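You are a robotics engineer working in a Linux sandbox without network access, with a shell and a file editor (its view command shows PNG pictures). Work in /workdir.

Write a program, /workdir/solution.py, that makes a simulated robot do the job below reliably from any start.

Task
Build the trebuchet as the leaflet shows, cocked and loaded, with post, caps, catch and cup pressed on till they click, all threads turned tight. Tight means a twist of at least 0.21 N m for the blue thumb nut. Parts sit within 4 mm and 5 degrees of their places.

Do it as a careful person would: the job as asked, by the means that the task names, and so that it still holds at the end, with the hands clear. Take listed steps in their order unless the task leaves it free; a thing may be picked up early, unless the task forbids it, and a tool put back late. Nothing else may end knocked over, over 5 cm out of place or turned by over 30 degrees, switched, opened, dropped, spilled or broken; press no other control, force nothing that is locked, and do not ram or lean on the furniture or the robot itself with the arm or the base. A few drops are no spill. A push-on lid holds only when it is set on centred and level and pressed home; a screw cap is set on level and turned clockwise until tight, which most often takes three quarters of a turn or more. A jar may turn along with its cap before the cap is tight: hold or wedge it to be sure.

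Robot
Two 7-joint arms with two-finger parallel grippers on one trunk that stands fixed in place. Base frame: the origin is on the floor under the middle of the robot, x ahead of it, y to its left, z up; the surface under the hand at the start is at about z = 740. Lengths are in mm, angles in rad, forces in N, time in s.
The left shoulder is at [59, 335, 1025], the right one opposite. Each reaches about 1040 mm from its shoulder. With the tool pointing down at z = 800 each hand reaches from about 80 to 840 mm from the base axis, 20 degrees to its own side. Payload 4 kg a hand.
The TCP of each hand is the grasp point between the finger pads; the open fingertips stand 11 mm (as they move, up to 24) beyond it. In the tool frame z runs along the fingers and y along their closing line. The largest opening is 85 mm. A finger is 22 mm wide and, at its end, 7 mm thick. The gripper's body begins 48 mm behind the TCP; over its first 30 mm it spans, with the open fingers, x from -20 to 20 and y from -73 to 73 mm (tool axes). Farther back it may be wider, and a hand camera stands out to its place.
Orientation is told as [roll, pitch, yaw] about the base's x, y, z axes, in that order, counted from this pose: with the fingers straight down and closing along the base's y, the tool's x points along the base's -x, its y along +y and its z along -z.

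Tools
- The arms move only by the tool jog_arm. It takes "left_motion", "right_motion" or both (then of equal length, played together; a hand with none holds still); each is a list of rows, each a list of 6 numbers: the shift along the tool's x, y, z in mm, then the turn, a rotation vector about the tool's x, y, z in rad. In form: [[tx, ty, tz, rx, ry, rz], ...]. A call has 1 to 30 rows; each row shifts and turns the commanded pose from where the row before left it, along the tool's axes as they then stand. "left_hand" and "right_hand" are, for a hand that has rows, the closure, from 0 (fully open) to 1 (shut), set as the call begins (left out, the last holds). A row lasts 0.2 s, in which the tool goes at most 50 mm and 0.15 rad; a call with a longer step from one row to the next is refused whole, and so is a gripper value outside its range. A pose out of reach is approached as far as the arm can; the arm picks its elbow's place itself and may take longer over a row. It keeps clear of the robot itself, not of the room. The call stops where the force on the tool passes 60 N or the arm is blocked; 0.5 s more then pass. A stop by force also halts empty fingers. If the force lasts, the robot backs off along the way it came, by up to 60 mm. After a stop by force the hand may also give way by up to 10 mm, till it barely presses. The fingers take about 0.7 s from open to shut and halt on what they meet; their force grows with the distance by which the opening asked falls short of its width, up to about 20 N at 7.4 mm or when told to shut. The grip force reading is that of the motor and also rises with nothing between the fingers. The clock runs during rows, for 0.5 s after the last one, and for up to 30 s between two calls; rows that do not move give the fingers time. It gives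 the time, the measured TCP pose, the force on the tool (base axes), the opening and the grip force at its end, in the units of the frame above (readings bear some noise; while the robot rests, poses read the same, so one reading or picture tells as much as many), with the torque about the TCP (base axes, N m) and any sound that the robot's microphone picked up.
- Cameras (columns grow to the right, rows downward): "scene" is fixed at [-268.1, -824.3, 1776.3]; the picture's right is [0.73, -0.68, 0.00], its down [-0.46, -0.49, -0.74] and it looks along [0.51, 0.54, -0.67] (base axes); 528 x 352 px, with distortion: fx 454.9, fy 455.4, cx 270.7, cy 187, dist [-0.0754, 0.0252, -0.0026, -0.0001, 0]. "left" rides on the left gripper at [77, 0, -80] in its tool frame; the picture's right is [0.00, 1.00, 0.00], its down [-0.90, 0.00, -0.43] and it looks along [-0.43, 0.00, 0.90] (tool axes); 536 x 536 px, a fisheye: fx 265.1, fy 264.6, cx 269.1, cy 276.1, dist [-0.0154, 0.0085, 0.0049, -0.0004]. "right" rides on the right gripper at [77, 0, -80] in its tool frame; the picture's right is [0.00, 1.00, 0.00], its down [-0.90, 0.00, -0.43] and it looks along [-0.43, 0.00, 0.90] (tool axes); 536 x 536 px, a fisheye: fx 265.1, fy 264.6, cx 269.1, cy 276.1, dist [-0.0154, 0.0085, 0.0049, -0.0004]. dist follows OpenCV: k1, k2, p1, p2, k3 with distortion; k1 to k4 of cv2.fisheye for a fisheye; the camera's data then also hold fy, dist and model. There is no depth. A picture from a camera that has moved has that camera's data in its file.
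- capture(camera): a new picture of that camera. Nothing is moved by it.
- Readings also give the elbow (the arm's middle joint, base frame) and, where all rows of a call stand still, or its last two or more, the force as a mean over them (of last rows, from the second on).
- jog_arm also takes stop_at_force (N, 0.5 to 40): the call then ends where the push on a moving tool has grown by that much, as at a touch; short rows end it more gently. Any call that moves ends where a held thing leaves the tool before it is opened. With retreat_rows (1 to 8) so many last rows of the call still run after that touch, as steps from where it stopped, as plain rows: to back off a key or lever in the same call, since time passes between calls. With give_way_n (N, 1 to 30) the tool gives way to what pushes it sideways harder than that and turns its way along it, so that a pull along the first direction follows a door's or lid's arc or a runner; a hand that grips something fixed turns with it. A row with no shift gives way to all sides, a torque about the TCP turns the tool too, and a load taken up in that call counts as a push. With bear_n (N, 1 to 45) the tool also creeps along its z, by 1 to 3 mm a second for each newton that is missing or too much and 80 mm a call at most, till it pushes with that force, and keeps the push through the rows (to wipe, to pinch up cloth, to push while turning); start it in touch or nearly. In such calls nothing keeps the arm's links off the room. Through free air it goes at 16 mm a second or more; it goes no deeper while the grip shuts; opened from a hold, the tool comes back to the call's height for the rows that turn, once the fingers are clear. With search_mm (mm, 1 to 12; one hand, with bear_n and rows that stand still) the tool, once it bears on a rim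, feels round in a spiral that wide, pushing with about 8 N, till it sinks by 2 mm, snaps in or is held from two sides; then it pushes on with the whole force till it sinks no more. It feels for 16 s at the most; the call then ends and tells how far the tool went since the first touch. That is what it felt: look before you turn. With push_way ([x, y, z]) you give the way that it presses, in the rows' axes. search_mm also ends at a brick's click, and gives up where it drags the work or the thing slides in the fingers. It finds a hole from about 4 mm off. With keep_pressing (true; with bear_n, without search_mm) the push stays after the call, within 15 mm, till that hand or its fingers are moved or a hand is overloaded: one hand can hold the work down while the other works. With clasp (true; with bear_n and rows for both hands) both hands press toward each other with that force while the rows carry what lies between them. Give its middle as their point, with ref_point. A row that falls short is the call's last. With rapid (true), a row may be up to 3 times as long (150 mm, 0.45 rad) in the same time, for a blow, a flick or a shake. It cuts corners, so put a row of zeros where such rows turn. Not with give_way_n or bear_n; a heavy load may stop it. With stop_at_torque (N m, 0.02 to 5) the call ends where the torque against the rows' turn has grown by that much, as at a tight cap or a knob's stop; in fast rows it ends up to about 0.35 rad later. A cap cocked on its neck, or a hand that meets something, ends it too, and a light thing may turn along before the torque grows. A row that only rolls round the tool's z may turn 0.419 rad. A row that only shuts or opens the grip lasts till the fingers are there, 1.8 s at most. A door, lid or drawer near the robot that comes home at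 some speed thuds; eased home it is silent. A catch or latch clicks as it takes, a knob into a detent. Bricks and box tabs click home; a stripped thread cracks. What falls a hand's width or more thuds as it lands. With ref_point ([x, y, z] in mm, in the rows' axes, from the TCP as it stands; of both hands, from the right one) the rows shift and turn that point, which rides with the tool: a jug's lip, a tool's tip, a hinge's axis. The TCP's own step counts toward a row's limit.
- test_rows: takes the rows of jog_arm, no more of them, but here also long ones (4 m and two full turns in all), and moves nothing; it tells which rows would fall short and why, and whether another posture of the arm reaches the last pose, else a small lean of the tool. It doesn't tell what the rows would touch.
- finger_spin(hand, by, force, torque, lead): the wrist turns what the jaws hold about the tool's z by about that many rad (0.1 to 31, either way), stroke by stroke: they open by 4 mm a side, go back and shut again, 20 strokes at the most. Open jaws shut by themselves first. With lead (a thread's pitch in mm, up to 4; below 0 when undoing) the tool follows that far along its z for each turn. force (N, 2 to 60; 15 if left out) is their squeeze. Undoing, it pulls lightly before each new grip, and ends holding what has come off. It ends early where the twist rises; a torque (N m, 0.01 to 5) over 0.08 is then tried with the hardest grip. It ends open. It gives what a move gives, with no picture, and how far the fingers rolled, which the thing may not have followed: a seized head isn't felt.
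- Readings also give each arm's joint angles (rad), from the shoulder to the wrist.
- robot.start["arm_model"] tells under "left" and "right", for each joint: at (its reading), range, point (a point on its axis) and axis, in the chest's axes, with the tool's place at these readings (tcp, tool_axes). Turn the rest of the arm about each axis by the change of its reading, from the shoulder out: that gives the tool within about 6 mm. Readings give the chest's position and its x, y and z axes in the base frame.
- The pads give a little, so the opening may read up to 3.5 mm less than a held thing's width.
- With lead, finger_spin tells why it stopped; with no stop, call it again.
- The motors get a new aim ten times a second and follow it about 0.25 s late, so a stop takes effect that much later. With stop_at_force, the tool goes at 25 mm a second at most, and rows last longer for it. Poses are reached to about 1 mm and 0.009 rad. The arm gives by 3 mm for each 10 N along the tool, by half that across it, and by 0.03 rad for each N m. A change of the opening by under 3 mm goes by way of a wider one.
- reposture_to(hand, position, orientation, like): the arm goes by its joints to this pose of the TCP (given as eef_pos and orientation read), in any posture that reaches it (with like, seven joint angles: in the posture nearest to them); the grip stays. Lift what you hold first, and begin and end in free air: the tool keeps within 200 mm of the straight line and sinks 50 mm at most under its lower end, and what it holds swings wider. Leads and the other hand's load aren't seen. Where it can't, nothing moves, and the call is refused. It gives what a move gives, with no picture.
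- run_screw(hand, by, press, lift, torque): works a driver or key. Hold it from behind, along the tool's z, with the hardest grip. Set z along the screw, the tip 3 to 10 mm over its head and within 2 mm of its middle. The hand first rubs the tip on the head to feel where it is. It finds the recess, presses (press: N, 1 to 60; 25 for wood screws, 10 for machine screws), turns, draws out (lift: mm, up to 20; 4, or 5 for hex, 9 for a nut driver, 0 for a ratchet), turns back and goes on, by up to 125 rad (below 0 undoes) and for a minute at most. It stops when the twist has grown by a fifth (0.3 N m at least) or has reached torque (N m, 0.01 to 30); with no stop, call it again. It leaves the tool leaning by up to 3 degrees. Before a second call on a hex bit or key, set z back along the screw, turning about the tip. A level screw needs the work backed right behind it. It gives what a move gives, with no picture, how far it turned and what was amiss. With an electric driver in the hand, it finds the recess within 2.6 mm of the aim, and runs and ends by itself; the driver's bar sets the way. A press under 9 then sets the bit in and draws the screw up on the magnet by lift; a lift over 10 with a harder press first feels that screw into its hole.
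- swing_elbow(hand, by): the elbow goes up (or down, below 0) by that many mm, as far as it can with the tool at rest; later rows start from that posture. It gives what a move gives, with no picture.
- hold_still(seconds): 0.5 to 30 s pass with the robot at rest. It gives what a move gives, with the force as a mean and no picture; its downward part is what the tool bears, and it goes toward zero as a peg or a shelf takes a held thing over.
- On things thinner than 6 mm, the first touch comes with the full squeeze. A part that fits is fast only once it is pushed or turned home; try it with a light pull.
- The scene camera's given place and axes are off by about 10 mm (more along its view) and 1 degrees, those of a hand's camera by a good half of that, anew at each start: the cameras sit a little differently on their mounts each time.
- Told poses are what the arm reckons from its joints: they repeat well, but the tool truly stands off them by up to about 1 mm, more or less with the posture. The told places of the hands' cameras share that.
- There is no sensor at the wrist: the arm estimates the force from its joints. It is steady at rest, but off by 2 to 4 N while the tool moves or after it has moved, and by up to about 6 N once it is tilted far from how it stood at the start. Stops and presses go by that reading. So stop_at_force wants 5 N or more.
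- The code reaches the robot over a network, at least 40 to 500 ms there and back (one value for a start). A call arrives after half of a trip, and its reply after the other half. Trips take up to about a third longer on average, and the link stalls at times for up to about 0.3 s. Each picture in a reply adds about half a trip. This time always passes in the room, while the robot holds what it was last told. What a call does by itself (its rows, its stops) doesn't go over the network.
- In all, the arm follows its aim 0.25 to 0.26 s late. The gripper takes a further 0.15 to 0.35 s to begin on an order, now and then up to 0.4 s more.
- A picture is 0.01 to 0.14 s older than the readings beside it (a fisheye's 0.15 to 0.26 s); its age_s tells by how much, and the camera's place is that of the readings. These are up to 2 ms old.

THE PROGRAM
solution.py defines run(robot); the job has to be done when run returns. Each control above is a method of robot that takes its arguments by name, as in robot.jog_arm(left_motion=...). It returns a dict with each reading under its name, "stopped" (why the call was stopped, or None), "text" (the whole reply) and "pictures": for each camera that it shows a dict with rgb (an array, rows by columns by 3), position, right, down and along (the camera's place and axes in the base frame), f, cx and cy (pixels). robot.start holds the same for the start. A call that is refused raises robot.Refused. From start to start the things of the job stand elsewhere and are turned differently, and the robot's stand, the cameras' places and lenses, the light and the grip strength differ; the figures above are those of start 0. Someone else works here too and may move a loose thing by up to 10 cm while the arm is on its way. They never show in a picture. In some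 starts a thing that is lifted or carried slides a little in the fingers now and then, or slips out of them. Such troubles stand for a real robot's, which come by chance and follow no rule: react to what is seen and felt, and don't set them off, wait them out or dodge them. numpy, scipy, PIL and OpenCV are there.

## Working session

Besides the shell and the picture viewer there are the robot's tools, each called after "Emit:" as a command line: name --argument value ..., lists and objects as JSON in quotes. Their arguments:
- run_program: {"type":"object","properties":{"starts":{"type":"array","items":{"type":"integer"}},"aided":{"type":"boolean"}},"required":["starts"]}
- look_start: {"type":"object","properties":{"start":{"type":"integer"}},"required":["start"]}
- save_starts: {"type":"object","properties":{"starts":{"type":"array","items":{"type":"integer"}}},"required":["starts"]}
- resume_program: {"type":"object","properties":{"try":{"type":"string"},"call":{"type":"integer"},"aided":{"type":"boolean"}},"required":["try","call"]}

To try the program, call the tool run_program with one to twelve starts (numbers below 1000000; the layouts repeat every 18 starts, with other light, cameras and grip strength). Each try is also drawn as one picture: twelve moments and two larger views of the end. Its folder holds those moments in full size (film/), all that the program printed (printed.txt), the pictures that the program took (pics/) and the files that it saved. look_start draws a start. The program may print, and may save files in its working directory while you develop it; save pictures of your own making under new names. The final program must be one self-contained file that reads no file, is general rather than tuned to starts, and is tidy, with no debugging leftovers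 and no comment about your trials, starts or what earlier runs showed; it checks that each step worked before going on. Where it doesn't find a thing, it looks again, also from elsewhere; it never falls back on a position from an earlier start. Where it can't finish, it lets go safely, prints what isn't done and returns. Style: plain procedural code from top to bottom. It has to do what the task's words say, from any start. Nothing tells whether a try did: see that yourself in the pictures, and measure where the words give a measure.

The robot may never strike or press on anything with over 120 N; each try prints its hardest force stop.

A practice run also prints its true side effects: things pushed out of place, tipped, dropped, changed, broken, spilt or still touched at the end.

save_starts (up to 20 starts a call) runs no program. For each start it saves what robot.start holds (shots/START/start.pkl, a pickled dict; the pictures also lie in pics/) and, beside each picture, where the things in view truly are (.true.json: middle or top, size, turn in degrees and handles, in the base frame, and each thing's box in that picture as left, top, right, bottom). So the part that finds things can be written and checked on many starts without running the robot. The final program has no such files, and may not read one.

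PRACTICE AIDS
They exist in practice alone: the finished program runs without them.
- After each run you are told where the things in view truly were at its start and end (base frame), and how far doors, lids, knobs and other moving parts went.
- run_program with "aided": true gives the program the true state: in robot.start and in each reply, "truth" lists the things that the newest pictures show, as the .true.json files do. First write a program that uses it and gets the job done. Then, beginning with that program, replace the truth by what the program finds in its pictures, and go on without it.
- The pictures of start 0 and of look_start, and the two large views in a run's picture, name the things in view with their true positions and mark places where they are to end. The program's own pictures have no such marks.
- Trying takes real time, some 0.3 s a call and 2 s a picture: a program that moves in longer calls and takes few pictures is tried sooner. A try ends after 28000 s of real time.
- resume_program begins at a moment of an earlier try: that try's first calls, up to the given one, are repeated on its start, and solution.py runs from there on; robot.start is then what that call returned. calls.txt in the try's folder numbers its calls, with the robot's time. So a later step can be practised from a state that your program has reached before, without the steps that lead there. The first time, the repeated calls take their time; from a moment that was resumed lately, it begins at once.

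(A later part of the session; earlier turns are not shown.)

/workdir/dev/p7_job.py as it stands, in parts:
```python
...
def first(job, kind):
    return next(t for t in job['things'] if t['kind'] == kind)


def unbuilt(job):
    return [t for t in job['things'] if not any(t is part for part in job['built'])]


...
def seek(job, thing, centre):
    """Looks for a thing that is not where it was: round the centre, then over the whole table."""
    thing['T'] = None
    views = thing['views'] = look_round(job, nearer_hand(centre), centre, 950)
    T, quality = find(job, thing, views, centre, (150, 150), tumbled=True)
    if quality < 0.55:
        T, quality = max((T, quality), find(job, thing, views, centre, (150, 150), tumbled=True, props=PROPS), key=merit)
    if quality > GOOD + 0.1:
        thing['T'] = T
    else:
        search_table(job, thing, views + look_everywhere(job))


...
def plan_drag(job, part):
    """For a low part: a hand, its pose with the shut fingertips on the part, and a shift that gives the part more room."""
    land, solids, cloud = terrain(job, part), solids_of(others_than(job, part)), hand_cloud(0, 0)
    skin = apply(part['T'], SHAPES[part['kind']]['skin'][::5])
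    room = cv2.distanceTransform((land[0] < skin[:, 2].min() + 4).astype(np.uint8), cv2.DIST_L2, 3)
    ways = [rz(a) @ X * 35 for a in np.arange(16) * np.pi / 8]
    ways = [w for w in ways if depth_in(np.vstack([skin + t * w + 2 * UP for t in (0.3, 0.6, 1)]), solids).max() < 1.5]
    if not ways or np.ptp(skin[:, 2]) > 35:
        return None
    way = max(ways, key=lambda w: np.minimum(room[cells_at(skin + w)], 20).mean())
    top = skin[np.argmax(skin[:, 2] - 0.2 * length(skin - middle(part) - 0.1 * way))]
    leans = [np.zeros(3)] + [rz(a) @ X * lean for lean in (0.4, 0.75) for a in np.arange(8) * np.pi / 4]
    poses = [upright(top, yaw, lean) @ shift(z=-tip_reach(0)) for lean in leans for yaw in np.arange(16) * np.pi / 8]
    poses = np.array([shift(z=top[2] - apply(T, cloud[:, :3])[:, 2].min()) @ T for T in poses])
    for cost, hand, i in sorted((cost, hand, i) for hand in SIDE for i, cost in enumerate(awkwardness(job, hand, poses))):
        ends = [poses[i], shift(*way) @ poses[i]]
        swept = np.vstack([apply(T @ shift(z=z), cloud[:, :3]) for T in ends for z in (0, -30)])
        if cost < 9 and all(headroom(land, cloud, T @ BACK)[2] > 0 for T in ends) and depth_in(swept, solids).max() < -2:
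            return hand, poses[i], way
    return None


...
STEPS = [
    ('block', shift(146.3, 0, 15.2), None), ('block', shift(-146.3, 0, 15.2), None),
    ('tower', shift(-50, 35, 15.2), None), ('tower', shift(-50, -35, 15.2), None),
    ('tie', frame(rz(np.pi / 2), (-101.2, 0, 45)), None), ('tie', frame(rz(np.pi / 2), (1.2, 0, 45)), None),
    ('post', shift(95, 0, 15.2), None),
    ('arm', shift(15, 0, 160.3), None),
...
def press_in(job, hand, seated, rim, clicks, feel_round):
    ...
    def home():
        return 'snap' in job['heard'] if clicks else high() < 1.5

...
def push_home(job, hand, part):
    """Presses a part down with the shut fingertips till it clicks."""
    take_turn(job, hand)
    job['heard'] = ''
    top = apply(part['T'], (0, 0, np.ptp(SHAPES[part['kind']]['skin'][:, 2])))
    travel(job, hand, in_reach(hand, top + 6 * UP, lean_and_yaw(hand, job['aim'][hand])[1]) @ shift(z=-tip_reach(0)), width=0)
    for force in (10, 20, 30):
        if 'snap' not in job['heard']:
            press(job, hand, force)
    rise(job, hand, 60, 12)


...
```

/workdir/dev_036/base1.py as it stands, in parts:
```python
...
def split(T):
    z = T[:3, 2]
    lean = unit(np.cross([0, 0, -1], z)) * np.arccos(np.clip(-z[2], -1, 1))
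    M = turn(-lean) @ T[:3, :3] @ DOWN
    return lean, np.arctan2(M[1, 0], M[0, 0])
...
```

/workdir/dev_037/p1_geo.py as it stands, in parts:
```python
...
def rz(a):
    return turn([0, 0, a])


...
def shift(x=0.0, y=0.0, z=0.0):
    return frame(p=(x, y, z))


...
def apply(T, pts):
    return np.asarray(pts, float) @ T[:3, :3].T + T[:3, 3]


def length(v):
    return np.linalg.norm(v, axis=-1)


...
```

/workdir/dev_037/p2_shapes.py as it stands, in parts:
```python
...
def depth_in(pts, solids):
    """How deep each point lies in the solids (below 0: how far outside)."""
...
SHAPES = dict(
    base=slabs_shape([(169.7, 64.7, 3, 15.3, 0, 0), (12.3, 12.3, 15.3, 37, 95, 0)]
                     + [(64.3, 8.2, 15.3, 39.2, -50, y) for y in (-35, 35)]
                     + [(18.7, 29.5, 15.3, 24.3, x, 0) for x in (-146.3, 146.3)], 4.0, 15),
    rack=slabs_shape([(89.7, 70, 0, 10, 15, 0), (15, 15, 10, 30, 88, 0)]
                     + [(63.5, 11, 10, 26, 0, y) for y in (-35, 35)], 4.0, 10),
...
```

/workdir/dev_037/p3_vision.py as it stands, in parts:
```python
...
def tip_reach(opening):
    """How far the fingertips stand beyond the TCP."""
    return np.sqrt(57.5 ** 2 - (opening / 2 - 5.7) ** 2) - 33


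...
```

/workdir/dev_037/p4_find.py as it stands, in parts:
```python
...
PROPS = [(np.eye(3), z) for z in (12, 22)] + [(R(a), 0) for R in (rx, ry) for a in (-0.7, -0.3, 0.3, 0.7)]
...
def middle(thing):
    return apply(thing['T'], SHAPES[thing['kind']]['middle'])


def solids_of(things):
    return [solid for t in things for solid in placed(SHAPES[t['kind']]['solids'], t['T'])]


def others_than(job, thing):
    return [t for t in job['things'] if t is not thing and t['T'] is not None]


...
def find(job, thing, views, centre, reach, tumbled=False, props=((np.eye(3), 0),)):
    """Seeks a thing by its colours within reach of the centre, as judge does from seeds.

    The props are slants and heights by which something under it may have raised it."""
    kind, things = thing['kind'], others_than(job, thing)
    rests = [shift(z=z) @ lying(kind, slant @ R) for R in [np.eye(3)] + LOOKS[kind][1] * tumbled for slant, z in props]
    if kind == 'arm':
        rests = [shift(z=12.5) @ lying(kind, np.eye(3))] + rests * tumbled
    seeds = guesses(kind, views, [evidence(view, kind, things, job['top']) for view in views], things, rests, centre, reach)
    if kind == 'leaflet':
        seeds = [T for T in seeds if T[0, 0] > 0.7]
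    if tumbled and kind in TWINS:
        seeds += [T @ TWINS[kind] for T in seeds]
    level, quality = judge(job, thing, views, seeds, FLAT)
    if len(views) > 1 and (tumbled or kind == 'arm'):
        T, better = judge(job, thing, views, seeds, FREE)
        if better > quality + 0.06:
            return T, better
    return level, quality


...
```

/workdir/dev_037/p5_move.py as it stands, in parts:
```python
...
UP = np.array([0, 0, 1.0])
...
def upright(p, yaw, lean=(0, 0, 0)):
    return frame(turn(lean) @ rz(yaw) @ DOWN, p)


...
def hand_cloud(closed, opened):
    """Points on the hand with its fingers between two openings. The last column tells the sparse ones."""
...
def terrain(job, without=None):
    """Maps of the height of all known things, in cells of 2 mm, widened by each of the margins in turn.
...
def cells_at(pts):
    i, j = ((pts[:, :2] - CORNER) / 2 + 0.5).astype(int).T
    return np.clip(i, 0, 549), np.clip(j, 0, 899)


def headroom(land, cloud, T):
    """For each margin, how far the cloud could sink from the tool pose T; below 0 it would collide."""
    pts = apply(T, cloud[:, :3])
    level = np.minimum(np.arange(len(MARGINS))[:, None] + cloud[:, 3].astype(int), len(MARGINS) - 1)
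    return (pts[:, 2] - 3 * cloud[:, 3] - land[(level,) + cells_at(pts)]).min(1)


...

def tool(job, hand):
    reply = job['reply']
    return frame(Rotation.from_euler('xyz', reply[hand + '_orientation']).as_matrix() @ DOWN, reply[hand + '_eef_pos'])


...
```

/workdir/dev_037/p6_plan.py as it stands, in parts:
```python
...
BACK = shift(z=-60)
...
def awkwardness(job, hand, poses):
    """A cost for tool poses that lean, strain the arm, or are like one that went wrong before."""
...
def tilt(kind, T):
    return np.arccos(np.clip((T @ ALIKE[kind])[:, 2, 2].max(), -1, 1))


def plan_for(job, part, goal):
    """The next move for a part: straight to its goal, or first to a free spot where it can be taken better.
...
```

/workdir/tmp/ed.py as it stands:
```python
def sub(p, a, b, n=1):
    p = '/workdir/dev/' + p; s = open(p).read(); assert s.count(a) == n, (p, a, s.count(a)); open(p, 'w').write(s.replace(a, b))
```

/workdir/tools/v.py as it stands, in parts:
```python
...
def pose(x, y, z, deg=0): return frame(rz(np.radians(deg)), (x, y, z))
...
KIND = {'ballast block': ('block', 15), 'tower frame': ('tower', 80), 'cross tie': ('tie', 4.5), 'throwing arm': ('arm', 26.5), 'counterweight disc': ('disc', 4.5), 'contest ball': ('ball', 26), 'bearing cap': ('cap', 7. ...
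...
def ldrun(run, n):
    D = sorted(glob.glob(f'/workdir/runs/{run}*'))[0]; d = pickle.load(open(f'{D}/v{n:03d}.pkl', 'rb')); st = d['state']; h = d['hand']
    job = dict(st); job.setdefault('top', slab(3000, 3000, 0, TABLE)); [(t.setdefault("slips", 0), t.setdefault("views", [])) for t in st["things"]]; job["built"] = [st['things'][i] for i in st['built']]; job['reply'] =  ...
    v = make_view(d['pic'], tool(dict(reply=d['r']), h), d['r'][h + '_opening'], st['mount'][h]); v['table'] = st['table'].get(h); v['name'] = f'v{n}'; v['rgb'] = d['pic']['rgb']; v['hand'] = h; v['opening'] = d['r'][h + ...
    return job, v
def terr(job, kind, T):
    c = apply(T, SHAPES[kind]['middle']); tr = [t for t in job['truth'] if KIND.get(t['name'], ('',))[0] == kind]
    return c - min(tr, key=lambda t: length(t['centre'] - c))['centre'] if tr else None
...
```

View /workdir/tmp/a.png

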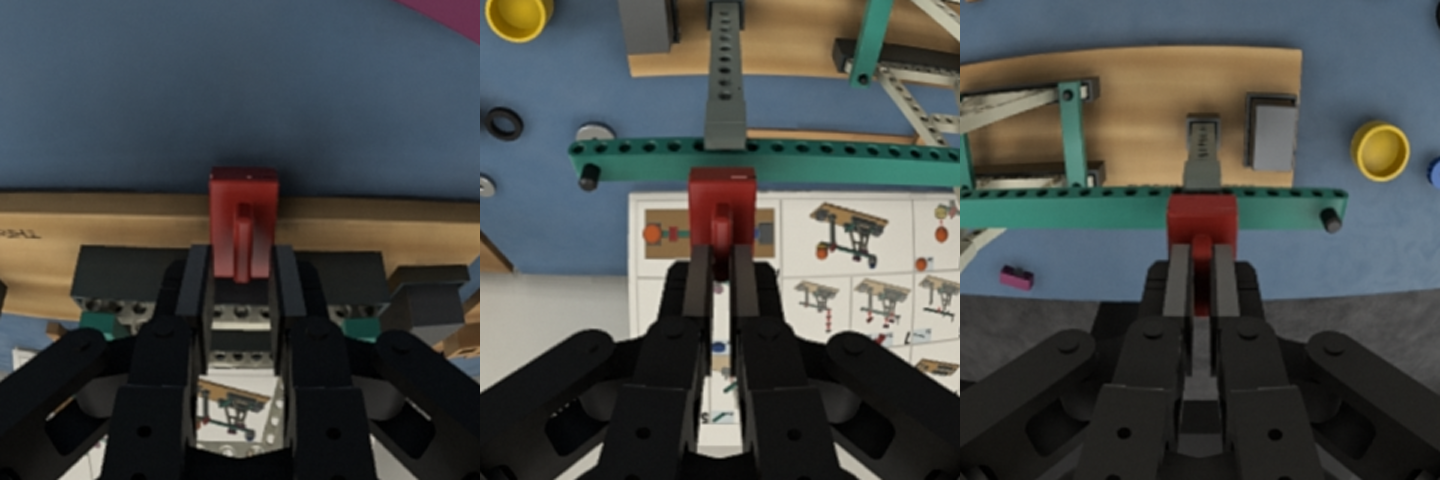

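```bash
cd /workdir && awk '/DROPTEST/{f=1} f' runs/040_start148/log.txt | grep -v reposture | cut -c1-130 | head -30; echo; awk '/DROPTEST/{f=1} f' runs/040_start158/log.txt | cut -c1-130 | head -6; echo; awk '/DROPTEST catch/{f=1} f' runs/040_start149/log.txt | cut -c1-130 | head -7; grep -l "pop" runs/03*/log.txt runs/04*/log.txt; grep -ho "heard: [a-z, ]*" runs/03*/log.txt runs/04*/log.txt | sort | uniq -c
```

```text
[371s c177 v38] DROPTEST tie [-50.3 -74.3   0. ] from 144
[372s c178 v38]    > jog_arm {'left_hand': 0.7417840375586855} heard: thud
[400s c195 v41]   judge tie 3 10 q0.62 [443.  -34.9 740. ] y91 t0.0 err[-1.   0.1  0.6]
[400s c195 v41]   judge tie 3 10 q0.85 [444.9 -34.8 742.5] y91 t14.1 err[-0.2  0.1  3. ]
[400s c195 v41] SEEK None
[424s c206 v44]   judge tie 3 10 q0.72 [442.7 -35.1 740. ] y91 t0.0 err[-1.3 -0.1  0.6]
[424s c206 v44]   judge tie 3 10 q0.82 [444.8 -35.2 741.7] y91 t13.3 err[-0.3 -0.2  2.1]
[424s c206 v44] SEEK None
[446s c209 v44]   down free [-0.6 -1.1 -3.8] r0.6 F [-0.7  1.1  1.4]
[453s c212 v44] DRAG None
[475s c224 v47]   judge tie 3 10 q0.67 [443.1 -24.8 740. ] y92 t0.0 err[-0.9  0.2  0.6]
[475s c224 v47]   judge tie 3 10 q0.87 [445.1 -24.8 741.8] y92 t15.2 err[-0.1  0.1  2.2]
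[475s c224 v47] SEEK None
[502s c227 v47]   down free [-0.1  0.  -2.1] r0.1 F [ 1.3  1.2 -1. ]
[508s c230 v47] DRAG None
[531s c242 v50]   judge tie 3 10 q0.72 [443.1 -22.3 740. ] y92 t0.0 err[-0.9  0.7  0.6]
[531s c242 v50]   judge tie 3 10 q0.26 [440.6 -22.3 743.6] y92 t85.6 err[ 1.2  0.8 -0. ]
[531s c242 v50] SEEK None
[559s c246 v50]   down free [-0.6 -0.4 -2.6] r0.2 F [-0.5  0.9  1.2]
[566s c249 v50] DRAG None
[589s c261 v53]   judge tie 3 10 q0.64 [443.4 -22.5 740. ] y92 t0.0 err[-0.6  0.5  0.6]
[589s c261 v53]   judge tie 3 10 q0.85 [445.3 -22.5 741.4] y92 t15.5 err[0.1 0.5 1.8]
[589s c261 v53] SEEK None
[612s c264 v53]   down free [-0.4 -0.5 -2.9] r0.4 F [-0.5 -0.4  2. ]
[619s c267 v53] DRAG None
[641s c279 v56]   judge tie 3 10 q0.75 [442.5 -21.1 740. ] y91 t0.0 err[-0.5 -0.1  0.6]
[641s c279 v56]   judge tie 3 10 q0.88 [444.6 -21.1 741.9] y91 t13.7 err[ 0.5 -0.1  2.4]
[641s c279 v56] SEEK None
[670s c283 v56]   down free [ 0.2 -0.  -2.9] r0.2 F [ 0.1 -0.2  3.5]
[676s c286 v56] DRAG None

[386s c163 v36] DROPTEST tie [44.3 79.1  0. ] from 94
[388s c164 v36]    > jog_arm {'left_hand': 0.7417840375586855} heard: thud
[427s c182 v39]   judge tie 3 10 q0.86 [689.6 -24.1 740. ] y91 t0.0 err[-0.4 -0.1  0.6]
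[427s c182 v39]   judge tie 3 10 q0.85 [689.  -24.1 740.2] y91 t4.3 err[-0.6 -0.1  0.7]
[427s c182 v39] SEEK None
[452s c193 v42]   judge tie 3 10 q0.85 [689.7 -24.1 740. ] y91 t0.0 err[-0.3 -0.1  0.6]

[778s c362 v71] DROPTEST catch [-54.6 -73.3   0. ] from 44
[804s c379 v74]   judge catch 3 10 q0.56 [530.4 -52.1 755.3] y88 t0.0 err[ 5.4 -2.1  7.6] tilt31
[804s c379 v74]   judge catch 3 10 q0.60 [529.3 -51.8 749.4] y88 t2.8 err[ 5.  -2.1  1.7] tilt31
[804s c379 v74] SEEK None
[804s c379 v74] TAKE catch right cost4.3 w5.6 tips[ 0.  -0.7 20.9] [518.9 -51.8 797.3] y178 t30.0 
[811s c382 v75]   judge catch 1 1 q0.50 [526.6 -51.7 755.3] y90 t0.0 err[ 1.6 -1.7  7.6] tilt31
[815s c384 v75]   down free [ 0.1  0.5 -0.4] r0.2 F [-0.1 -1.2 -0.7]
runs/032_start79/log.txt
runs/040_start149/log.txt
      2 heard: pop
    298 heard: snap
     92 heard: snap 
     64 heard: thud
     12 heard: thud 
      2 heard: thud, thud
      1 heard: thud, thud, thud
```

```bash
cd /workdir && cat > tmp/t_drag.py <<'EOF'
exec(open('/workdir/tools/v.py').read())
for run, n in (('040_start158', 43), ('040_start148', 45), ('040_start148', 48), ('040_start150', 129)):
    job, v = ldrun(run, n)
    kind = STEPS[len(job['built'])][0]
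    part = [t for t in unbuilt(job) if t['kind'] == kind][0]
    tr = min([t for t in job['truth'] if KIND.get(t['name'], [0])[0] == kind and t['centre'][2] < 770], key=lambda t: 0)
    print(run, tr['centre'], tr['yaw'])
    part['T'] = pose(*tr['centre'][:2], 740 if kind == 'tie' else 755.3, tr['yaw'])
    land, solids, cloud = terrain(job, part), solids_of(others_than(job, part)), hand_cloud(0, 0)
    skin = apply(part['T'], SHAPES[part['kind']]['skin'][::5])
    room = cv2.distanceTransform((land[0] < skin[:, 2].min() + 4).astype(np.uint8), cv2.DIST_L2, 3)
    ways = [rz(a) @ X * 35 for a in np.arange(16) * np.pi / 8]
    print([(w[:2].round().tolist(), round(float(np.minimum(room[cells_at(skin + w)], 20).mean()), 1)) for w in ways if depth_in(np.vstack([skin + t * w + 2 * UP for t in (0.3, 0.6, 1)]), solids).max() < 1.5])
    top = middle(part) + 4.6 * UP
    leans = [np.zeros(3)] + [rz(a) @ X * lean for lean in (0.4, 0.75) for a in np.arange(8) * np.pi / 4]
    poses = [upright(top, yaw, lean) @ shift(z=-tip_reach(0)) for lean in leans for yaw in np.arange(16) * np.pi / 8]
    poses = np.array([shift(z=top[2] - apply(T, cloud[:, :3])[:, 2].min()) @ T for T in poses])
    out = []
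    for cost, hand, i in sorted((cost, hand, i) for hand in SIDE for i, cost in enumerate(awkwardness(job, hand, poses))):
        if cost < 9: out.append((round(depth_in(apply(poses[i], cloud[:, :3]), solids).max(), 1), round(headroom(land, cloud, poses[i] @ BACK)[2]), hand[0], i))
    print(len(out), sorted(out)[:4]); r = plan_drag(job, part); print(r and (r[0], r[2]))
    print(plan_for(job, part, first(job, 'base')['T'] @ STEPS[len(job['built'])][1])['cost'])
EOF
python3 tmp/t_drag.py 2>&1 | sed 's/np.float64//g'; grep -B6 -A4 "pop" runs/032_start79/log.txt | cut -c1-150
```

```text
040_start158 [690.0, -24.0, 744.0] -89.0
[([35.0, 0.0], 7.6), ([32.0, 13.0], 9.2), ([25.0, 25.0], 12.3), ([13.0, 32.0], 11.1), ([0.0, 35.0], 4.8), ([-0.0, -35.0], 4.7), ([13.0, -32.0], 10.9), ([25.0, -25.0], 11.6), ([32.0, -13.0], 8.7)]
226 [((-0.6), 48, 'r', 20), ((-0.6), 48, 'r', 28), ((-0.5), 39, 'r', 150), ((-0.5), 39, 'r', 158)]
None
60
040_start148 [444.0, -25.0, 744.0] 92.0
[([0.0, 35.0], 3.8), ([-13.0, 32.0], 9.8), ([-25.0, 25.0], 13.3), ([-32.0, 13.0], 13.7), ([-13.0, -32.0], 8.9), ([-0.0, -35.0], 4.5)]
373 [((-6.1), 52, 'l', 246), ((-6.1), 52, 'l', 254), ((-6.1), 52, 'r', 254), ((-6.0), 52, 'l', 242)]
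('left', array([-32.34,  13.39,   0.  ]))
60
040_start148 [444.0, -23.0, 744.0] 92.0
[([0.0, 35.0], 3.8), ([-13.0, 32.0], 9.7), ([-25.0, 25.0], 13.3), ([-32.0, 13.0], 13.9), ([-13.0, -32.0], 9.0), ([-0.0, -35.0], 4.4)]
373 [((-6.0), 52, 'l', 242), ((-6.0), 52, 'l', 246), ((-6.0), 52, 'l', 254), ((-6.0), 52, 'r', 242)]
('left', array([-32.34,  13.39,   0.  ]))
60
040_start150 [684.0, 3.0, 759.0] -60.0
[([35.0, 0.0], 19.8), ([32.0, 13.0], 18.4), ([25.0, 25.0], 14.7), ([-25.0, 25.0], 3.1), ([-32.0, 13.0], 2.1), ([-35.0, 0.0], 1.7), ([-0.0, -35.0], 9.2), ([13.0, -32.0], 15.0), ([25.0, -25.0], 18.4), ([32.0, -13.0], 19.8)]
214 [((-9.1), -103, 'l', 244), ((-5.1), -55, 'l', 86), ((-4.0), -91, 'l', 97), ((-4.0), -91, 'r', 97)]
None
60
[1631s c746 v162]   press 8 {} [-0.2 -1.  -2.2] F [ 1.2 -5.9 -3.8]
[1634s c749 v163]   inhand s0.46 [10.7  0.  17.7] [-2.2 -0.  -1.1] err[  0.9  -9.1 -18.5] tilt14
[1638s c751 v163]   down TOUCH [ 0.1 -2.1 39.4] r0.8 F [ 1.4 -2.8 -8.2]
[1639s c752 v163]   press 8 {} [ 0.4 -1.2 -2.5] F [ 2.2 -5.9 -4.8]
[1641s c753 v163] PUT False
[1642s c754 v163]   down TOUCH [ 0.6 -2.2 38.2] r1.0 F [ 2.1 -1.4 -8.7]
[1644s c755 v163]    > jog_arm {'right_hand': 0.7183098591549295} heard: pop
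[1648s c759 v164] TRUTH trebuchet base [ 578. -184.  759.] -87.0 0
[1648s c759 v164] TRUTH ballast block [ 586. -330.  770.] 93.0 0
[1648s c759 v164] TRUTH tower frame [ 541. -136.  835.] -87.0 0
[1648s c759 v164] TRUTH tower frame [ 610. -132.  835.] -87.0 0
```

```bash
cd /workdir && python3 - <<'EOF'
import sys; sys.path.insert(0, 'tmp')
from ed import sub
sub('p7_job.py', '''    top = skin[np.argmax(skin[:, 2] - 0.2 * length(skin - middle(part) - 0.1 * way))]
    leans = [np.zeros(3)] + [rz(a) @ X * lean for lean in (0.4, 0.75) for a in np.arange(8) * np.pi / 4]
    poses = [upright(top, yaw, lean) @ shift(z=-tip_reach(0)) for lean in leans for yaw in np.arange(16) * np.pi / 8]
    poses = np.array([shift(z=top[2] - apply(T, cloud[:, :3])[:, 2].min()) @ T for T in poses])
    for cost, hand, i in sorted((cost, hand, i) for hand in SIDE for i, cost in enumerate(awkwardness(job, hand, poses))):
''', '''    top, poses = np.r_[middle(part)[:2], skin[:, 2].max()], []
    for lean in [np.zeros(3)] + [rz(a) @ X * by for by in (0.4, 0.75) for a in np.arange(8) * np.pi / 4]:
        for yaw in np.arange(16) * np.pi / 8:
            pts = apply(upright((0, 0, 0), yaw, lean), cloud[:, :3])
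            touch = pts[pts[:, 2] < pts[:, 2].min() + 0.5].mean(0)
            poses += [upright(top + s * way - touch, yaw, lean) for s in (0.05, 0.13)]
    costs = {hand: awkwardness(job, hand, np.array(poses)) for hand in SIDE}
    for cost, hand, i in sorted((cost, hand, i) for hand in SIDE for i, cost in enumerate(costs[hand]) if cost < 9):
''')
sub('p7_job.py', "        if cost < 9 and all(headroom", "        if all(headroom")
EOF
python3 tmp/t_drag.py 2>&1 | sed 's/np.float64//g' | grep -v "^\[\|^[0-9]* \[("; for s in 152 154 155 156 159; do echo "== $s"; grep -E "DROPTEST|DRAG|judge [a-z]* 3 10|TAKE" runs/040_start$s/log.txt | awk '/DRAG/{print p; print "   DRAG"; n=1; next} n&&/judge/{print; n=0} /judge/&&/t0.0/{p=$0}' | cut -c1-110; done
```

```text
040_start158 [690.0, -24.0, 744.0] -89.0
('right', array([24.75, 24.75,  0.  ]))
60
040_start148 [444.0, -25.0, 744.0] 92.0
('left', array([-32.34,  13.39,   0.  ]))
60
040_start148 [444.0, -23.0, 744.0] 92.0
('left', array([-32.34,  13.39,   0.  ]))
60
040_start150 [684.0, 3.0, 759.0] -60.0
None
60
== 152
[427s c189 v42]   judge tie 3 10 q0.74 [484.6 153.3 740. ] y95 t0.0 err[-1.4  0.3  0.6]
   DRAG
[470s c205 v45]   judge tie 3 10 q0.78 [462.8 177.  740. ] y95 t0.0 err[-1.2  1.   0.6]
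[1098s c487 v100]   judge disc 3 10 q0.77 [600.   23.4 755.3] y-0 t0.0 err[-1.   0.4  0.8]
   DRAG
[1164s c507 v103]   judge disc 3 10 q0.81 [632.6  10.1 755.3] y-0 t0.0 err[-1.4  0.1  0.8]
[1164s c507 v103]   judge disc 3 10 q0.81 [632.6  10.1 755.3] y-0 t0.0 err[-1.4  0.1  0.8]
   DRAG
[1228s c527 v106]   judge disc 3 10 q0.36 [642.4   9.3 740. ] y-0 t0.0 err[ -2.6   1.3 -10.5] tilt34
[1623s c624 v124]   judge cup 3 10 q0.83 [554.3  36.8 755.3] y-0 t0.0 
   DRAG
[1664s c640 v127]   judge cup 3 10 q0.87 [539.2  31.7 755.3] y-0 t0.0 
[1664s c640 v127]   judge cup 3 10 q0.87 [539.2  31.7 755.3] y-0 t0.0 
   DRAG
[1713s c658 v130]   judge cup 3 10 q0.90 [534.4  33.4 755.3] y-0 t0.0 
== 154
[1091s c556 v112]   judge disc 3 10 q0.79 [ 595.9 -131.5  755.3] y-0 t0.0 err[-0.1 -0.5  0.8]
   DRAG
[1132s c573 v115]   judge disc 3 10 q0.39 [ 637.1 -146.3  740. ] y-0 t0.0 err[-0.9 -0.3 -9.5] tilt31
== 155
[439s c215 v48]   judge tie 3 10 q0.80 [434.1 -10.3 740. ] y90 t0.0 err[ 0.1 -0.3  0.6]
   DRAG
[492s c233 v51]   judge tie 3 10 q0.71 [433.5 -10.1 740. ] y91 t0.0 err[ 0.5 -0.1  0.6]
[492s c233 v51]   judge tie 3 10 q0.71 [433.5 -10.1 740. ] y91 t0.0 err[ 0.5 -0.1  0.6]
   DRAG
[546s c251 v54]   judge tie 3 10 q0.79 [420.2  -9.7 746.9] y90 t90.0 err[-0.2 -0.7 -0.1] tilt90
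[492s c233 v51]   judge tie 3 10 q0.71 [433.5 -10.1 740. ] y91 t0.0 err[ 0.5 -0.1  0.6]
   DRAG
[608s c270 v57]   judge tie 3 10 q0.85 [388.8 -22.4 746.9] y90 t90.0 err[-0.6 -0.4 -0.1] tilt90
== 156
[422s c214 v45]   judge tie 3 10 q0.87 [434.7 -58.8 740. ] y77 t0.0 err[-1.3  0.2  0.6]
   DRAG
[536s c260 v52]   judge tie 3 10 q0.74 [427.6 -28.9 740. ] y84 t0.0 err[-0.4  0.1  0.6]
[1058s c528 v101]   judge disc 3 10 q0.77 [556.9 -80.2 755.3] y0 t0.0 err[-0.1  0.8  0.8]
   DRAG
[1101s c545 v104]   judge disc 3 10 q0.81 [ 580.  -103.7  755.3] y0 t0.0 err[0.  0.3 0.8]
== 159
[415s c194 v42]   judge tie 3 10 q0.78 [529.9 -19.4 740. ] y87 t0.0 err[-0.1  0.6  0.6]
   DRAG
[471s c212 v45]   judge tie 3 10 q0.76 [502.3 -19.9 740. ] y87 t0.0 err[0.3 1.1 0.6]
[997s c464 v90]   judge disc 3 10 q0.68 [ 578.3 -130.7  755.3] y-0 t0.0 err[0.3 0.3 0.8]
   DRAG
[1115s c516 v100]   judge disc 3 10 q0.77 [ 548.4 -144.7  755.3] y-0 t0.0 err[0.4 1.3 0.8]
```

```bash
cd /workdir && python3 - <<'EOF'
import glob, re, collections
rows = collections.defaultdict(set)
for f in glob.glob('runs/03[0-9]*/log.txt') + glob.glob('runs/04*/log.txt'):
    L = open(f).read().split('\n')
    for a, b in zip(L, L[1:]):
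        m = [re.match(r'\[(\d+)s c(\d+) v\d+\]   judge (\w+) (\d+) (\d+) q([\d.]+) \[.*?\] y\S+ t([\d.]+) ?(err\[.*?\])?( tilt(\d+))?', x) for x in (a, b)]
        if all(m) and m[0].group(2, 3, 4, 5) == m[1].group(2, 3, 4, 5) and int(m[0].group(5)) > 2:
            q0, q1 = float(m[0].group(6)), float(m[1].group(6)); t0, t1 = float(m[0].group(7)), float(m[1].group(7))
            if q1 > q0 + 0.06 and q0 > 0.45 and min(t0, 90 - t0) < 0.2:
                tt = int(m[1].group(10) or 0) if m[1].group(8) else None
                ok = 'unknown' if tt is None else 'trulyflat' if min(tt % 90, 90 - tt % 90) < 3 else 'trulytilted'
                rows[m[0].group(3), ok].add((f[5:].split('/')[0].replace('_start', '/'), q0, q1, t1, tt))
for k in sorted(rows):
    seen = {}
    for r in sorted(rows[k], key=lambda r: r[1]): seen.setdefault(r[0], r)
    print(k, len(seen), [r[1:] for r in list(seen.values())[:14]])
EOF
```

```text
('arm', 'unknown') 3 [(0.46, 0.54, 2.5, None), (0.61, 0.72, 2.6, None), (0.67, 0.81, 2.7, None)]
('ball', 'trulytilted') 2 [(0.88, 1.0, 0.0, 3), (0.89, 0.99, 0.0, 28)]
('block', 'trulyflat') 1 [(0.64, 0.75, 2.0, 90)]
('cap', 'trulyflat') 3 [(0.47, 0.6, 3.0, 90), (0.6, 0.71, 83.5, 0), (0.75, 0.85, 86.1, 90)]
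('catch', 'trulyflat') 1 [(0.7, 0.77, 2.5, 0)]
('cup', 'unknown') 1 [(0.87, 1.0, 6.9, None)]
('disc', 'trulyflat') 9 [(0.61, 0.7, 88.8, 90), (0.68, 0.75, 4.3, 0), (0.73, 0.99, 2.4, 0), (0.76, 0.85, 3.6, 0), (0.79, 0.96, 3.1, 0), (0.8, 0.91, 0.5, 0), (0.82, 0.97, 85.5, 0), (0.85, 0.91, 1.6, 0), (0.86, 0.93, 0.8, 0)]
('disc', 'trulytilted') 3 [(0.48, 0.63, 19.9, 19), (0.51, 0.66, 25.4, 153), (0.52, 0.71, 26.5, 30)]
('post', 'trulyflat') 1 [(0.48, 0.56, 89.1, 90)]
('post', 'trulytilted') 4 [(0.47, 0.75, 79.8, 80), (0.52, 0.78, 86.9, 87), (0.53, 0.74, 87.0, 87), (0.61, 0.81, 86.6, 93)]
('tie', 'trulyflat') 16 [(0.62, 0.85, 14.1, 0), (0.65, 0.79, 12.8, 0), (0.67, 0.76, 7.3, 0), (0.71, 0.92, 8.9, 0), (0.71, 0.83, 83.7, 90), (0.72, 0.91, 8.2, 0), (0.73, 0.89, 7.4, 0), (0.74, 0.91, 8.4, 0), (0.76, 0.91, 6.7, 0), (0.77, 0.86, 4.0, 0), (0.79, 0.89, 9.9, 0), (0.8, 0.95, 8.0, 0), (0.84, 0.92, 6.4, 0), (0.86, 0.98, 5.6, 0)]
('tie', 'trulytilted') 1 [(0.52, 0.67, 10.5, 11)]
```

```bash
cd /workdir && python3 - <<'EOF'
import sys; sys.path.insert(0, 'tmp')
from ed import sub
sub('p4_find.py', "if len(views) > 1 and (tumbled or kind == 'arm'):", "if len(views) > 1 and (kind == 'arm' or tumbled and (quality < 0.6 or kind == 'post')):")
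sub('p7_job.py', "    if quality < 0.55:\n        T, quality = max((T, quality), find(job, thing, views, centre, (150, 150), tumbled=True, props", "    if quality < 0.62:\n        T, quality = max((T, quality), find(job, thing, views, centre, (150, 150), tumbled=True, props")
sub('p7_job.py', "'snap' in job['heard']", "clicked(job)", 4)
sub('p7_job.py', "'snap' not in job['heard']", "not clicked(job)")
sub('p5_move.py', '''def tool(job, hand):''', '''def clicked(job):
    """Whether a part has been heard to snap home, and not to pop off again."""
    return job['heard'].rfind('snap') > job['heard'].rfind('pop')


def tool(job, hand):''')
EOF
cat dev/t_seek.py | head -40
```

```text
exec(open('/workdir/tools/v.py').read())
import re
def seeks():
    for d in sorted(os.path.dirname(f) for f in glob.glob('/workdir/runs/0[3-9]*/log.txt')):
        run=os.path.basename(d); n=0
        for l in open(d+'/log.txt'):
            m=re.search(r' v(\d+)\]\s+judge (\w+) 3 ',l)
            if m and m.group(2)!='base' and n<int(os.environ.get('N',9)) and not(run[-2:] in('54','55','59') and n>0): n+=1; yield run,int(m.group(1)),m.group(2)
S=[s for s in seeks() if len(sys.argv)<3 or any(k in s[0]+s[2] for k in sys.argv[2:])]
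for run,n,kind in S[int(sys.argv[1])::2]:
    job,v=ldrun(run,n); views=[ldrun(run,n-2)[1],ldrun(run,n-1)[1],v]
    c=[t for t in job['things'] if t['kind']==kind and t['T'] is None]
    if not c: continue
    centre=views[1]['tool'][:3,3]; out=''
    for props in ([(np.eye(3),0)],PROPS):
        t0=time.time(); T,q=find(job,c[0],views,centre,(150,150),True,props)
        tr=[t for t in job['truth'] if KIND.get(t['name'],('',))[0]==kind]
        e=terr(job,kind,T) if T is not None else None
        tl=min(tr,key=lambda t:length(t['centre']-apply(T,SHAPES[kind]['middle'])))['tilt'] if e is not None else None
        out+=f" | q{q:.2f} t{np.degrees(np.arccos(np.clip(T[2,2],-1,1))) if T is not None else 0:.0f}/{tl} e{length(e) if e is not None else -1:.1f} {time.time()-t0:.0f}s"
    print(run[2:].replace('start',''),n,kind,out,flush=True)
```

```bash
cd /workdir && (N=2 timeout 560 python3 dev/t_seek.py 0 040_ 038_ > tmp/sk0.txt 2>&1 & N=2 timeout 560 python3 dev/t_seek.py 1 040_ 038_ > tmp/sk1.txt 2>&1; wait); cat tmp/sk0.txt tmp/sk1.txt | sort; cat > tmp/t1.py <<'EOF'
exec(open('/workdir/tools/v.py').read())
for run,n,kind in (('040_start149',74,'catch'),('040_start152',106,'disc'),('040_start154',115,'disc')):
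    job,v=ldrun(run,n); views=[ldrun(run,n-2)[1],ldrun(run,n-1)[1],v]
    c=[t for t in job['things'] if t['kind']==kind and t['T'] is None][0]
    for props in ([(np.eye(3),0)],PROPS):
        T,q=find(job,c,views,views[1]['tool'][:3,3],(150,150),True,props); print(run,round(q,2),np.degrees(tilt(kind,T)).round(),terr(job,kind,T))
EOF
python3 tmp/t1.py
```

```text
0_148 41 tie  | q0.62 t0/0 e1.2 1s | q0.90 t9/0 e3.1 3s
0_148 41 tie  | q0.62 t0/0 e1.2 1s | q0.90 t9/0 e3.1 3s
0_149 18 block  | q0.64 t0/0 e1.4 1s | q0.65 t0/0 e2.0 2s
0_149 18 block  | q0.64 t0/0 e1.4 1s | q0.65 t0/0 e2.0 2s
0_150 39 tie  | q0.71 t90/90 e0.9 1s | q0.53 t107/90 e2.1 4s
0_150 39 tie  | q0.71 t90/90 e0.9 1s | q0.53 t107/90 e2.1 4s
0_151 43 tie  | q0.73 t90/90 e0.7 1s | q0.69 t98/90 e0.7 4s
0_151 43 tie  | q0.73 t90/90 e0.7 1s | q0.69 t98/90 e0.7 4s
0_152 39 tie  | q0.71 t0/0 e1.4 1s | q0.74 t17/0 e3.1 3s
0_152 39 tie  | q0.71 t0/0 e1.4 2s | q0.74 t17/0 e3.1 3s
0_153 40 tie  | q0.76 t0/180 e1.1 1s | q0.69 t17/180 e2.9 3s
0_153 40 tie  | q0.76 t0/180 e1.1 1s | q0.69 t17/180 e2.9 3s
0_154 20 block  | q0.77 t0/0 e0.5 1s | q0.67 t1/0 e1.9 2s
0_155 24 block  | q0.78 t0/0 e0.9 1s | q0.77 t1/0 e1.4 2s
0_156 19 block  | q0.72 t0/0 e0.6 1s | q0.57 t1/0 e2.1 2s
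0_156 19 block  | q0.72 t0/0 e0.6 1s | q0.57 t1/0 e2.1 2s
0_157 39 tie  | q0.82 t0/0 e1.1 1s | q0.65 t17/0 e2.7 3s
0_157 39 tie  | q0.82 t0/0 e1.1 1s | q0.65 t17/0 e2.7 3s
0_158 39 tie  | q0.86 t0/0 e0.8 1s | q0.84 t4/0 e1.0 4s
0_158 39 tie  | q0.86 t0/0 e0.8 1s | q0.84 t4/0 e1.0 4s
0_159 39 tie  | q0.72 t0/0 e1.1 1s | q0.91 t9/0 e1.6 3s
8_137 18 block  | q0.76 t0/0 e0.9 1s | q0.78 t2/0 e1.4 2s
8_137 18 block  | q0.76 t0/0 e0.9 1s | q0.78 t2/0 e1.4 2s
8_139 19 block  | q0.73 t0/0 e0.2 1s | q0.76 t1/0 e0.9 2s
8_139 19 block  | q0.73 t0/0 e0.2 1s | q0.76 t1/0 e0.9 2s
8_141 45 tie  | q0.67 t0/0 e0.6 1s | q0.67 t17/0 e2.7 3s
8_141 45 tie  | q0.67 t0/0 e0.6 1s | q0.67 t17/0 e2.7 3s
8_142 24 block  | q0.67 t0/0 e0.7 1s | q0.69 t1/0 e1.6 2s
8_142 24 block  | q0.67 t0/0 e0.7 1s | q0.69 t1/0 e1.6 2s
8_143 61 post  | q0.40 t83/71 e7.6 5s | q0.69 t71/71 e0.2 7s
8_143 61 post  | q0.40 t83/71 e7.6 5s | q0.69 t71/71 e0.2 7s
8_145 43 post  | q0.36 t0/0 e3.9 3s | q0.28 t0/0 e22.6 7s
8_145 43 post  | q0.36 t0/0 e3.9 3s | q0.28 t0/0 e22.6 7s
040_start149 0.56 0.0 [ 5.41 -2.12  7.6 ]
040_start149 0.77 29.0 [ 0.9  -1.78  0.25]
040_start152 0.63 31.0 [-2.21  0.05  0.47]
040_start152 0.63 32.0 [-2.26  0.07  0.72]
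040_start154 0.67 28.0 [-0.7  -0.16 -0.85]
040_start154 0.71 35.0 [-0.31  0.04  0.86]
```

```bash
cd /workdir && cat tools/mk.sh && tools/mk.sh && wc -l solution.py && grep -n -i -E "truth|hook|drop2|debug|open\(|pickle" solution.py | head -20; diff <(cat tmp/solution_037_good.py) solution.py | head -250
```

```text
#!/bin/bash
cd /workdir; cat dev/p[1-9]_*.py > solution.py
for f in "$@"; do cat dev/$f.py >> solution.py; done
python3 -m pyflakes solution.py 2>/dev/null; python3 -c "import ast;ast.parse(open('/workdir/solution.py').read())"; wc -l solution.py
1723 solution.py
1723 solution.py
743c743
<     if len(views) > 1 and (tumbled or kind == 'arm'):
---
>     if len(views) > 1 and (kind == 'arm' or tumbled and (quality < 0.6 or kind == 'post')):
876a877,881
> def clicked(job):
>     """Whether a part has been heard to snap home, and not to pop off again."""
>     return job['heard'].rfind('snap') > job['heard'].rfind('pop')
> 
> 
1219c1224
<     if quality < 0.55:
---
>     if quality < 0.62:
1378a1384,1421
> def plan_drag(job, part):
>     """For a low part: a hand, its pose with the shut fingertips on the part, and a shift that gives the part more room."""
>     land, solids, cloud = terrain(job, part), solids_of(others_than(job, part)), hand_cloud(0, 0)
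>     skin = apply(part['T'], SHAPES[part['kind']]['skin'][::5])
>     room = cv2.distanceTransform((land[0] < skin[:, 2].min() + 4).astype(np.uint8), cv2.DIST_L2, 3)
>     ways = [rz(a) @ X * 35 for a in np.arange(16) * np.pi / 8]
>     ways = [w for w in ways if depth_in(np.vstack([skin + t * w + 2 * UP for t in (0.3, 0.6, 1)]), solids).max() < 1.5]
>     if not ways or np.ptp(skin[:, 2]) > 35:
>         return None
>     way = max(ways, key=lambda w: np.minimum(room[cells_at(skin + w)], 20).mean())
>     top, poses = np.r_[middle(part)[:2], skin[:, 2].max()], []
>     for lean in [np.zeros(3)] + [rz(a) @ X * by for by in (0.4, 0.75) for a in np.arange(8) * np.pi / 4]:
>         for yaw in np.arange(16) * np.pi / 8:
>             pts = apply(upright((0, 0, 0), yaw, lean), cloud[:, :3])
>             touch = pts[pts[:, 2] < pts[:, 2].min() + 0.5].mean(0)
>             poses += [upright(top + s * way - touch, yaw, lean) for s in (0.05, 0.13)]
>     costs = {hand: awkwardness(job, hand, np.array(poses)) for hand in SIDE}
>     for cost, hand, i in sorted((cost, hand, i) for hand in SIDE for i, cost in enumerate(costs[hand]) if cost < 9):
>         ends = [poses[i], shift(*way) @ poses[i]]
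>         swept = np.vstack([apply(T @ shift(z=z), cloud[:, :3]) for T in ends for z in (0, -30)])
>         if all(headroom(land, cloud, T @ BACK)[2] > 0 for T in ends) and depth_in(swept, solids).max() < -2:
>             return hand, poses[i], way
>     return None
> 
> 
> def drag(job, part):
>     """Slides a part that no grip can reach toward the open, with the shut fingertips pressed lightly on it."""
>     hand, T, way = plan_drag(job, part) or (None, None, None)
>     if hand:
>         take_turn(job, hand)
>         if travel(job, hand, T @ BACK, width=0) and arrived(job, hand):
>             move(job, hand, shift(z=-3) @ aimed(job, hand, T), 4, stop_at_force=6)
>             T = job['aim'][hand] = tool(job, hand)
>             move(job, hand, shift(*way) @ T, 2, bear_n=6, push_way=(-T[2, :3]).tolist())
>             rise(job, hand, 6)
>             move(job, hand, job['aim'][hand] @ BACK, 12)
> 
> 
1473c1516
<         return 'snap' in job['heard'] if clicks else high() < 1.5
---
>         return clicked(job) if clicks else high() < 1.5
1502c1545
<         if 'snap' in job['heard'] or high < 2.5 or high + slid < (entry - 3) / (1 if tries else 3):
---
>         if clicked(job) or high < 2.5 or high + slid < (entry - 3) / (1 if tries else 3):
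1526c1569
<         if 'snap' not in job['heard']:
---
>         if not clicked(job):
1632c1675
<         felt = 'snap' in job['heard'] if clicks else down and (part['T'] - plan['goal'])[2, 3] < 3.5
---
>         felt = clicked(job) if clicks else down and (part['T'] - plan['goal'])[2, 3] < 3.5
1636c1679
<             seated = is_seated(job, hand, part, step, seated or 'snap' in job['heard'])
---
>             seated = is_seated(job, hand, part, step, seated or clicked(job))
1651a1695,1696
>             if not plan['hand'] and misses > 1:
>                 drag(job, part)
```

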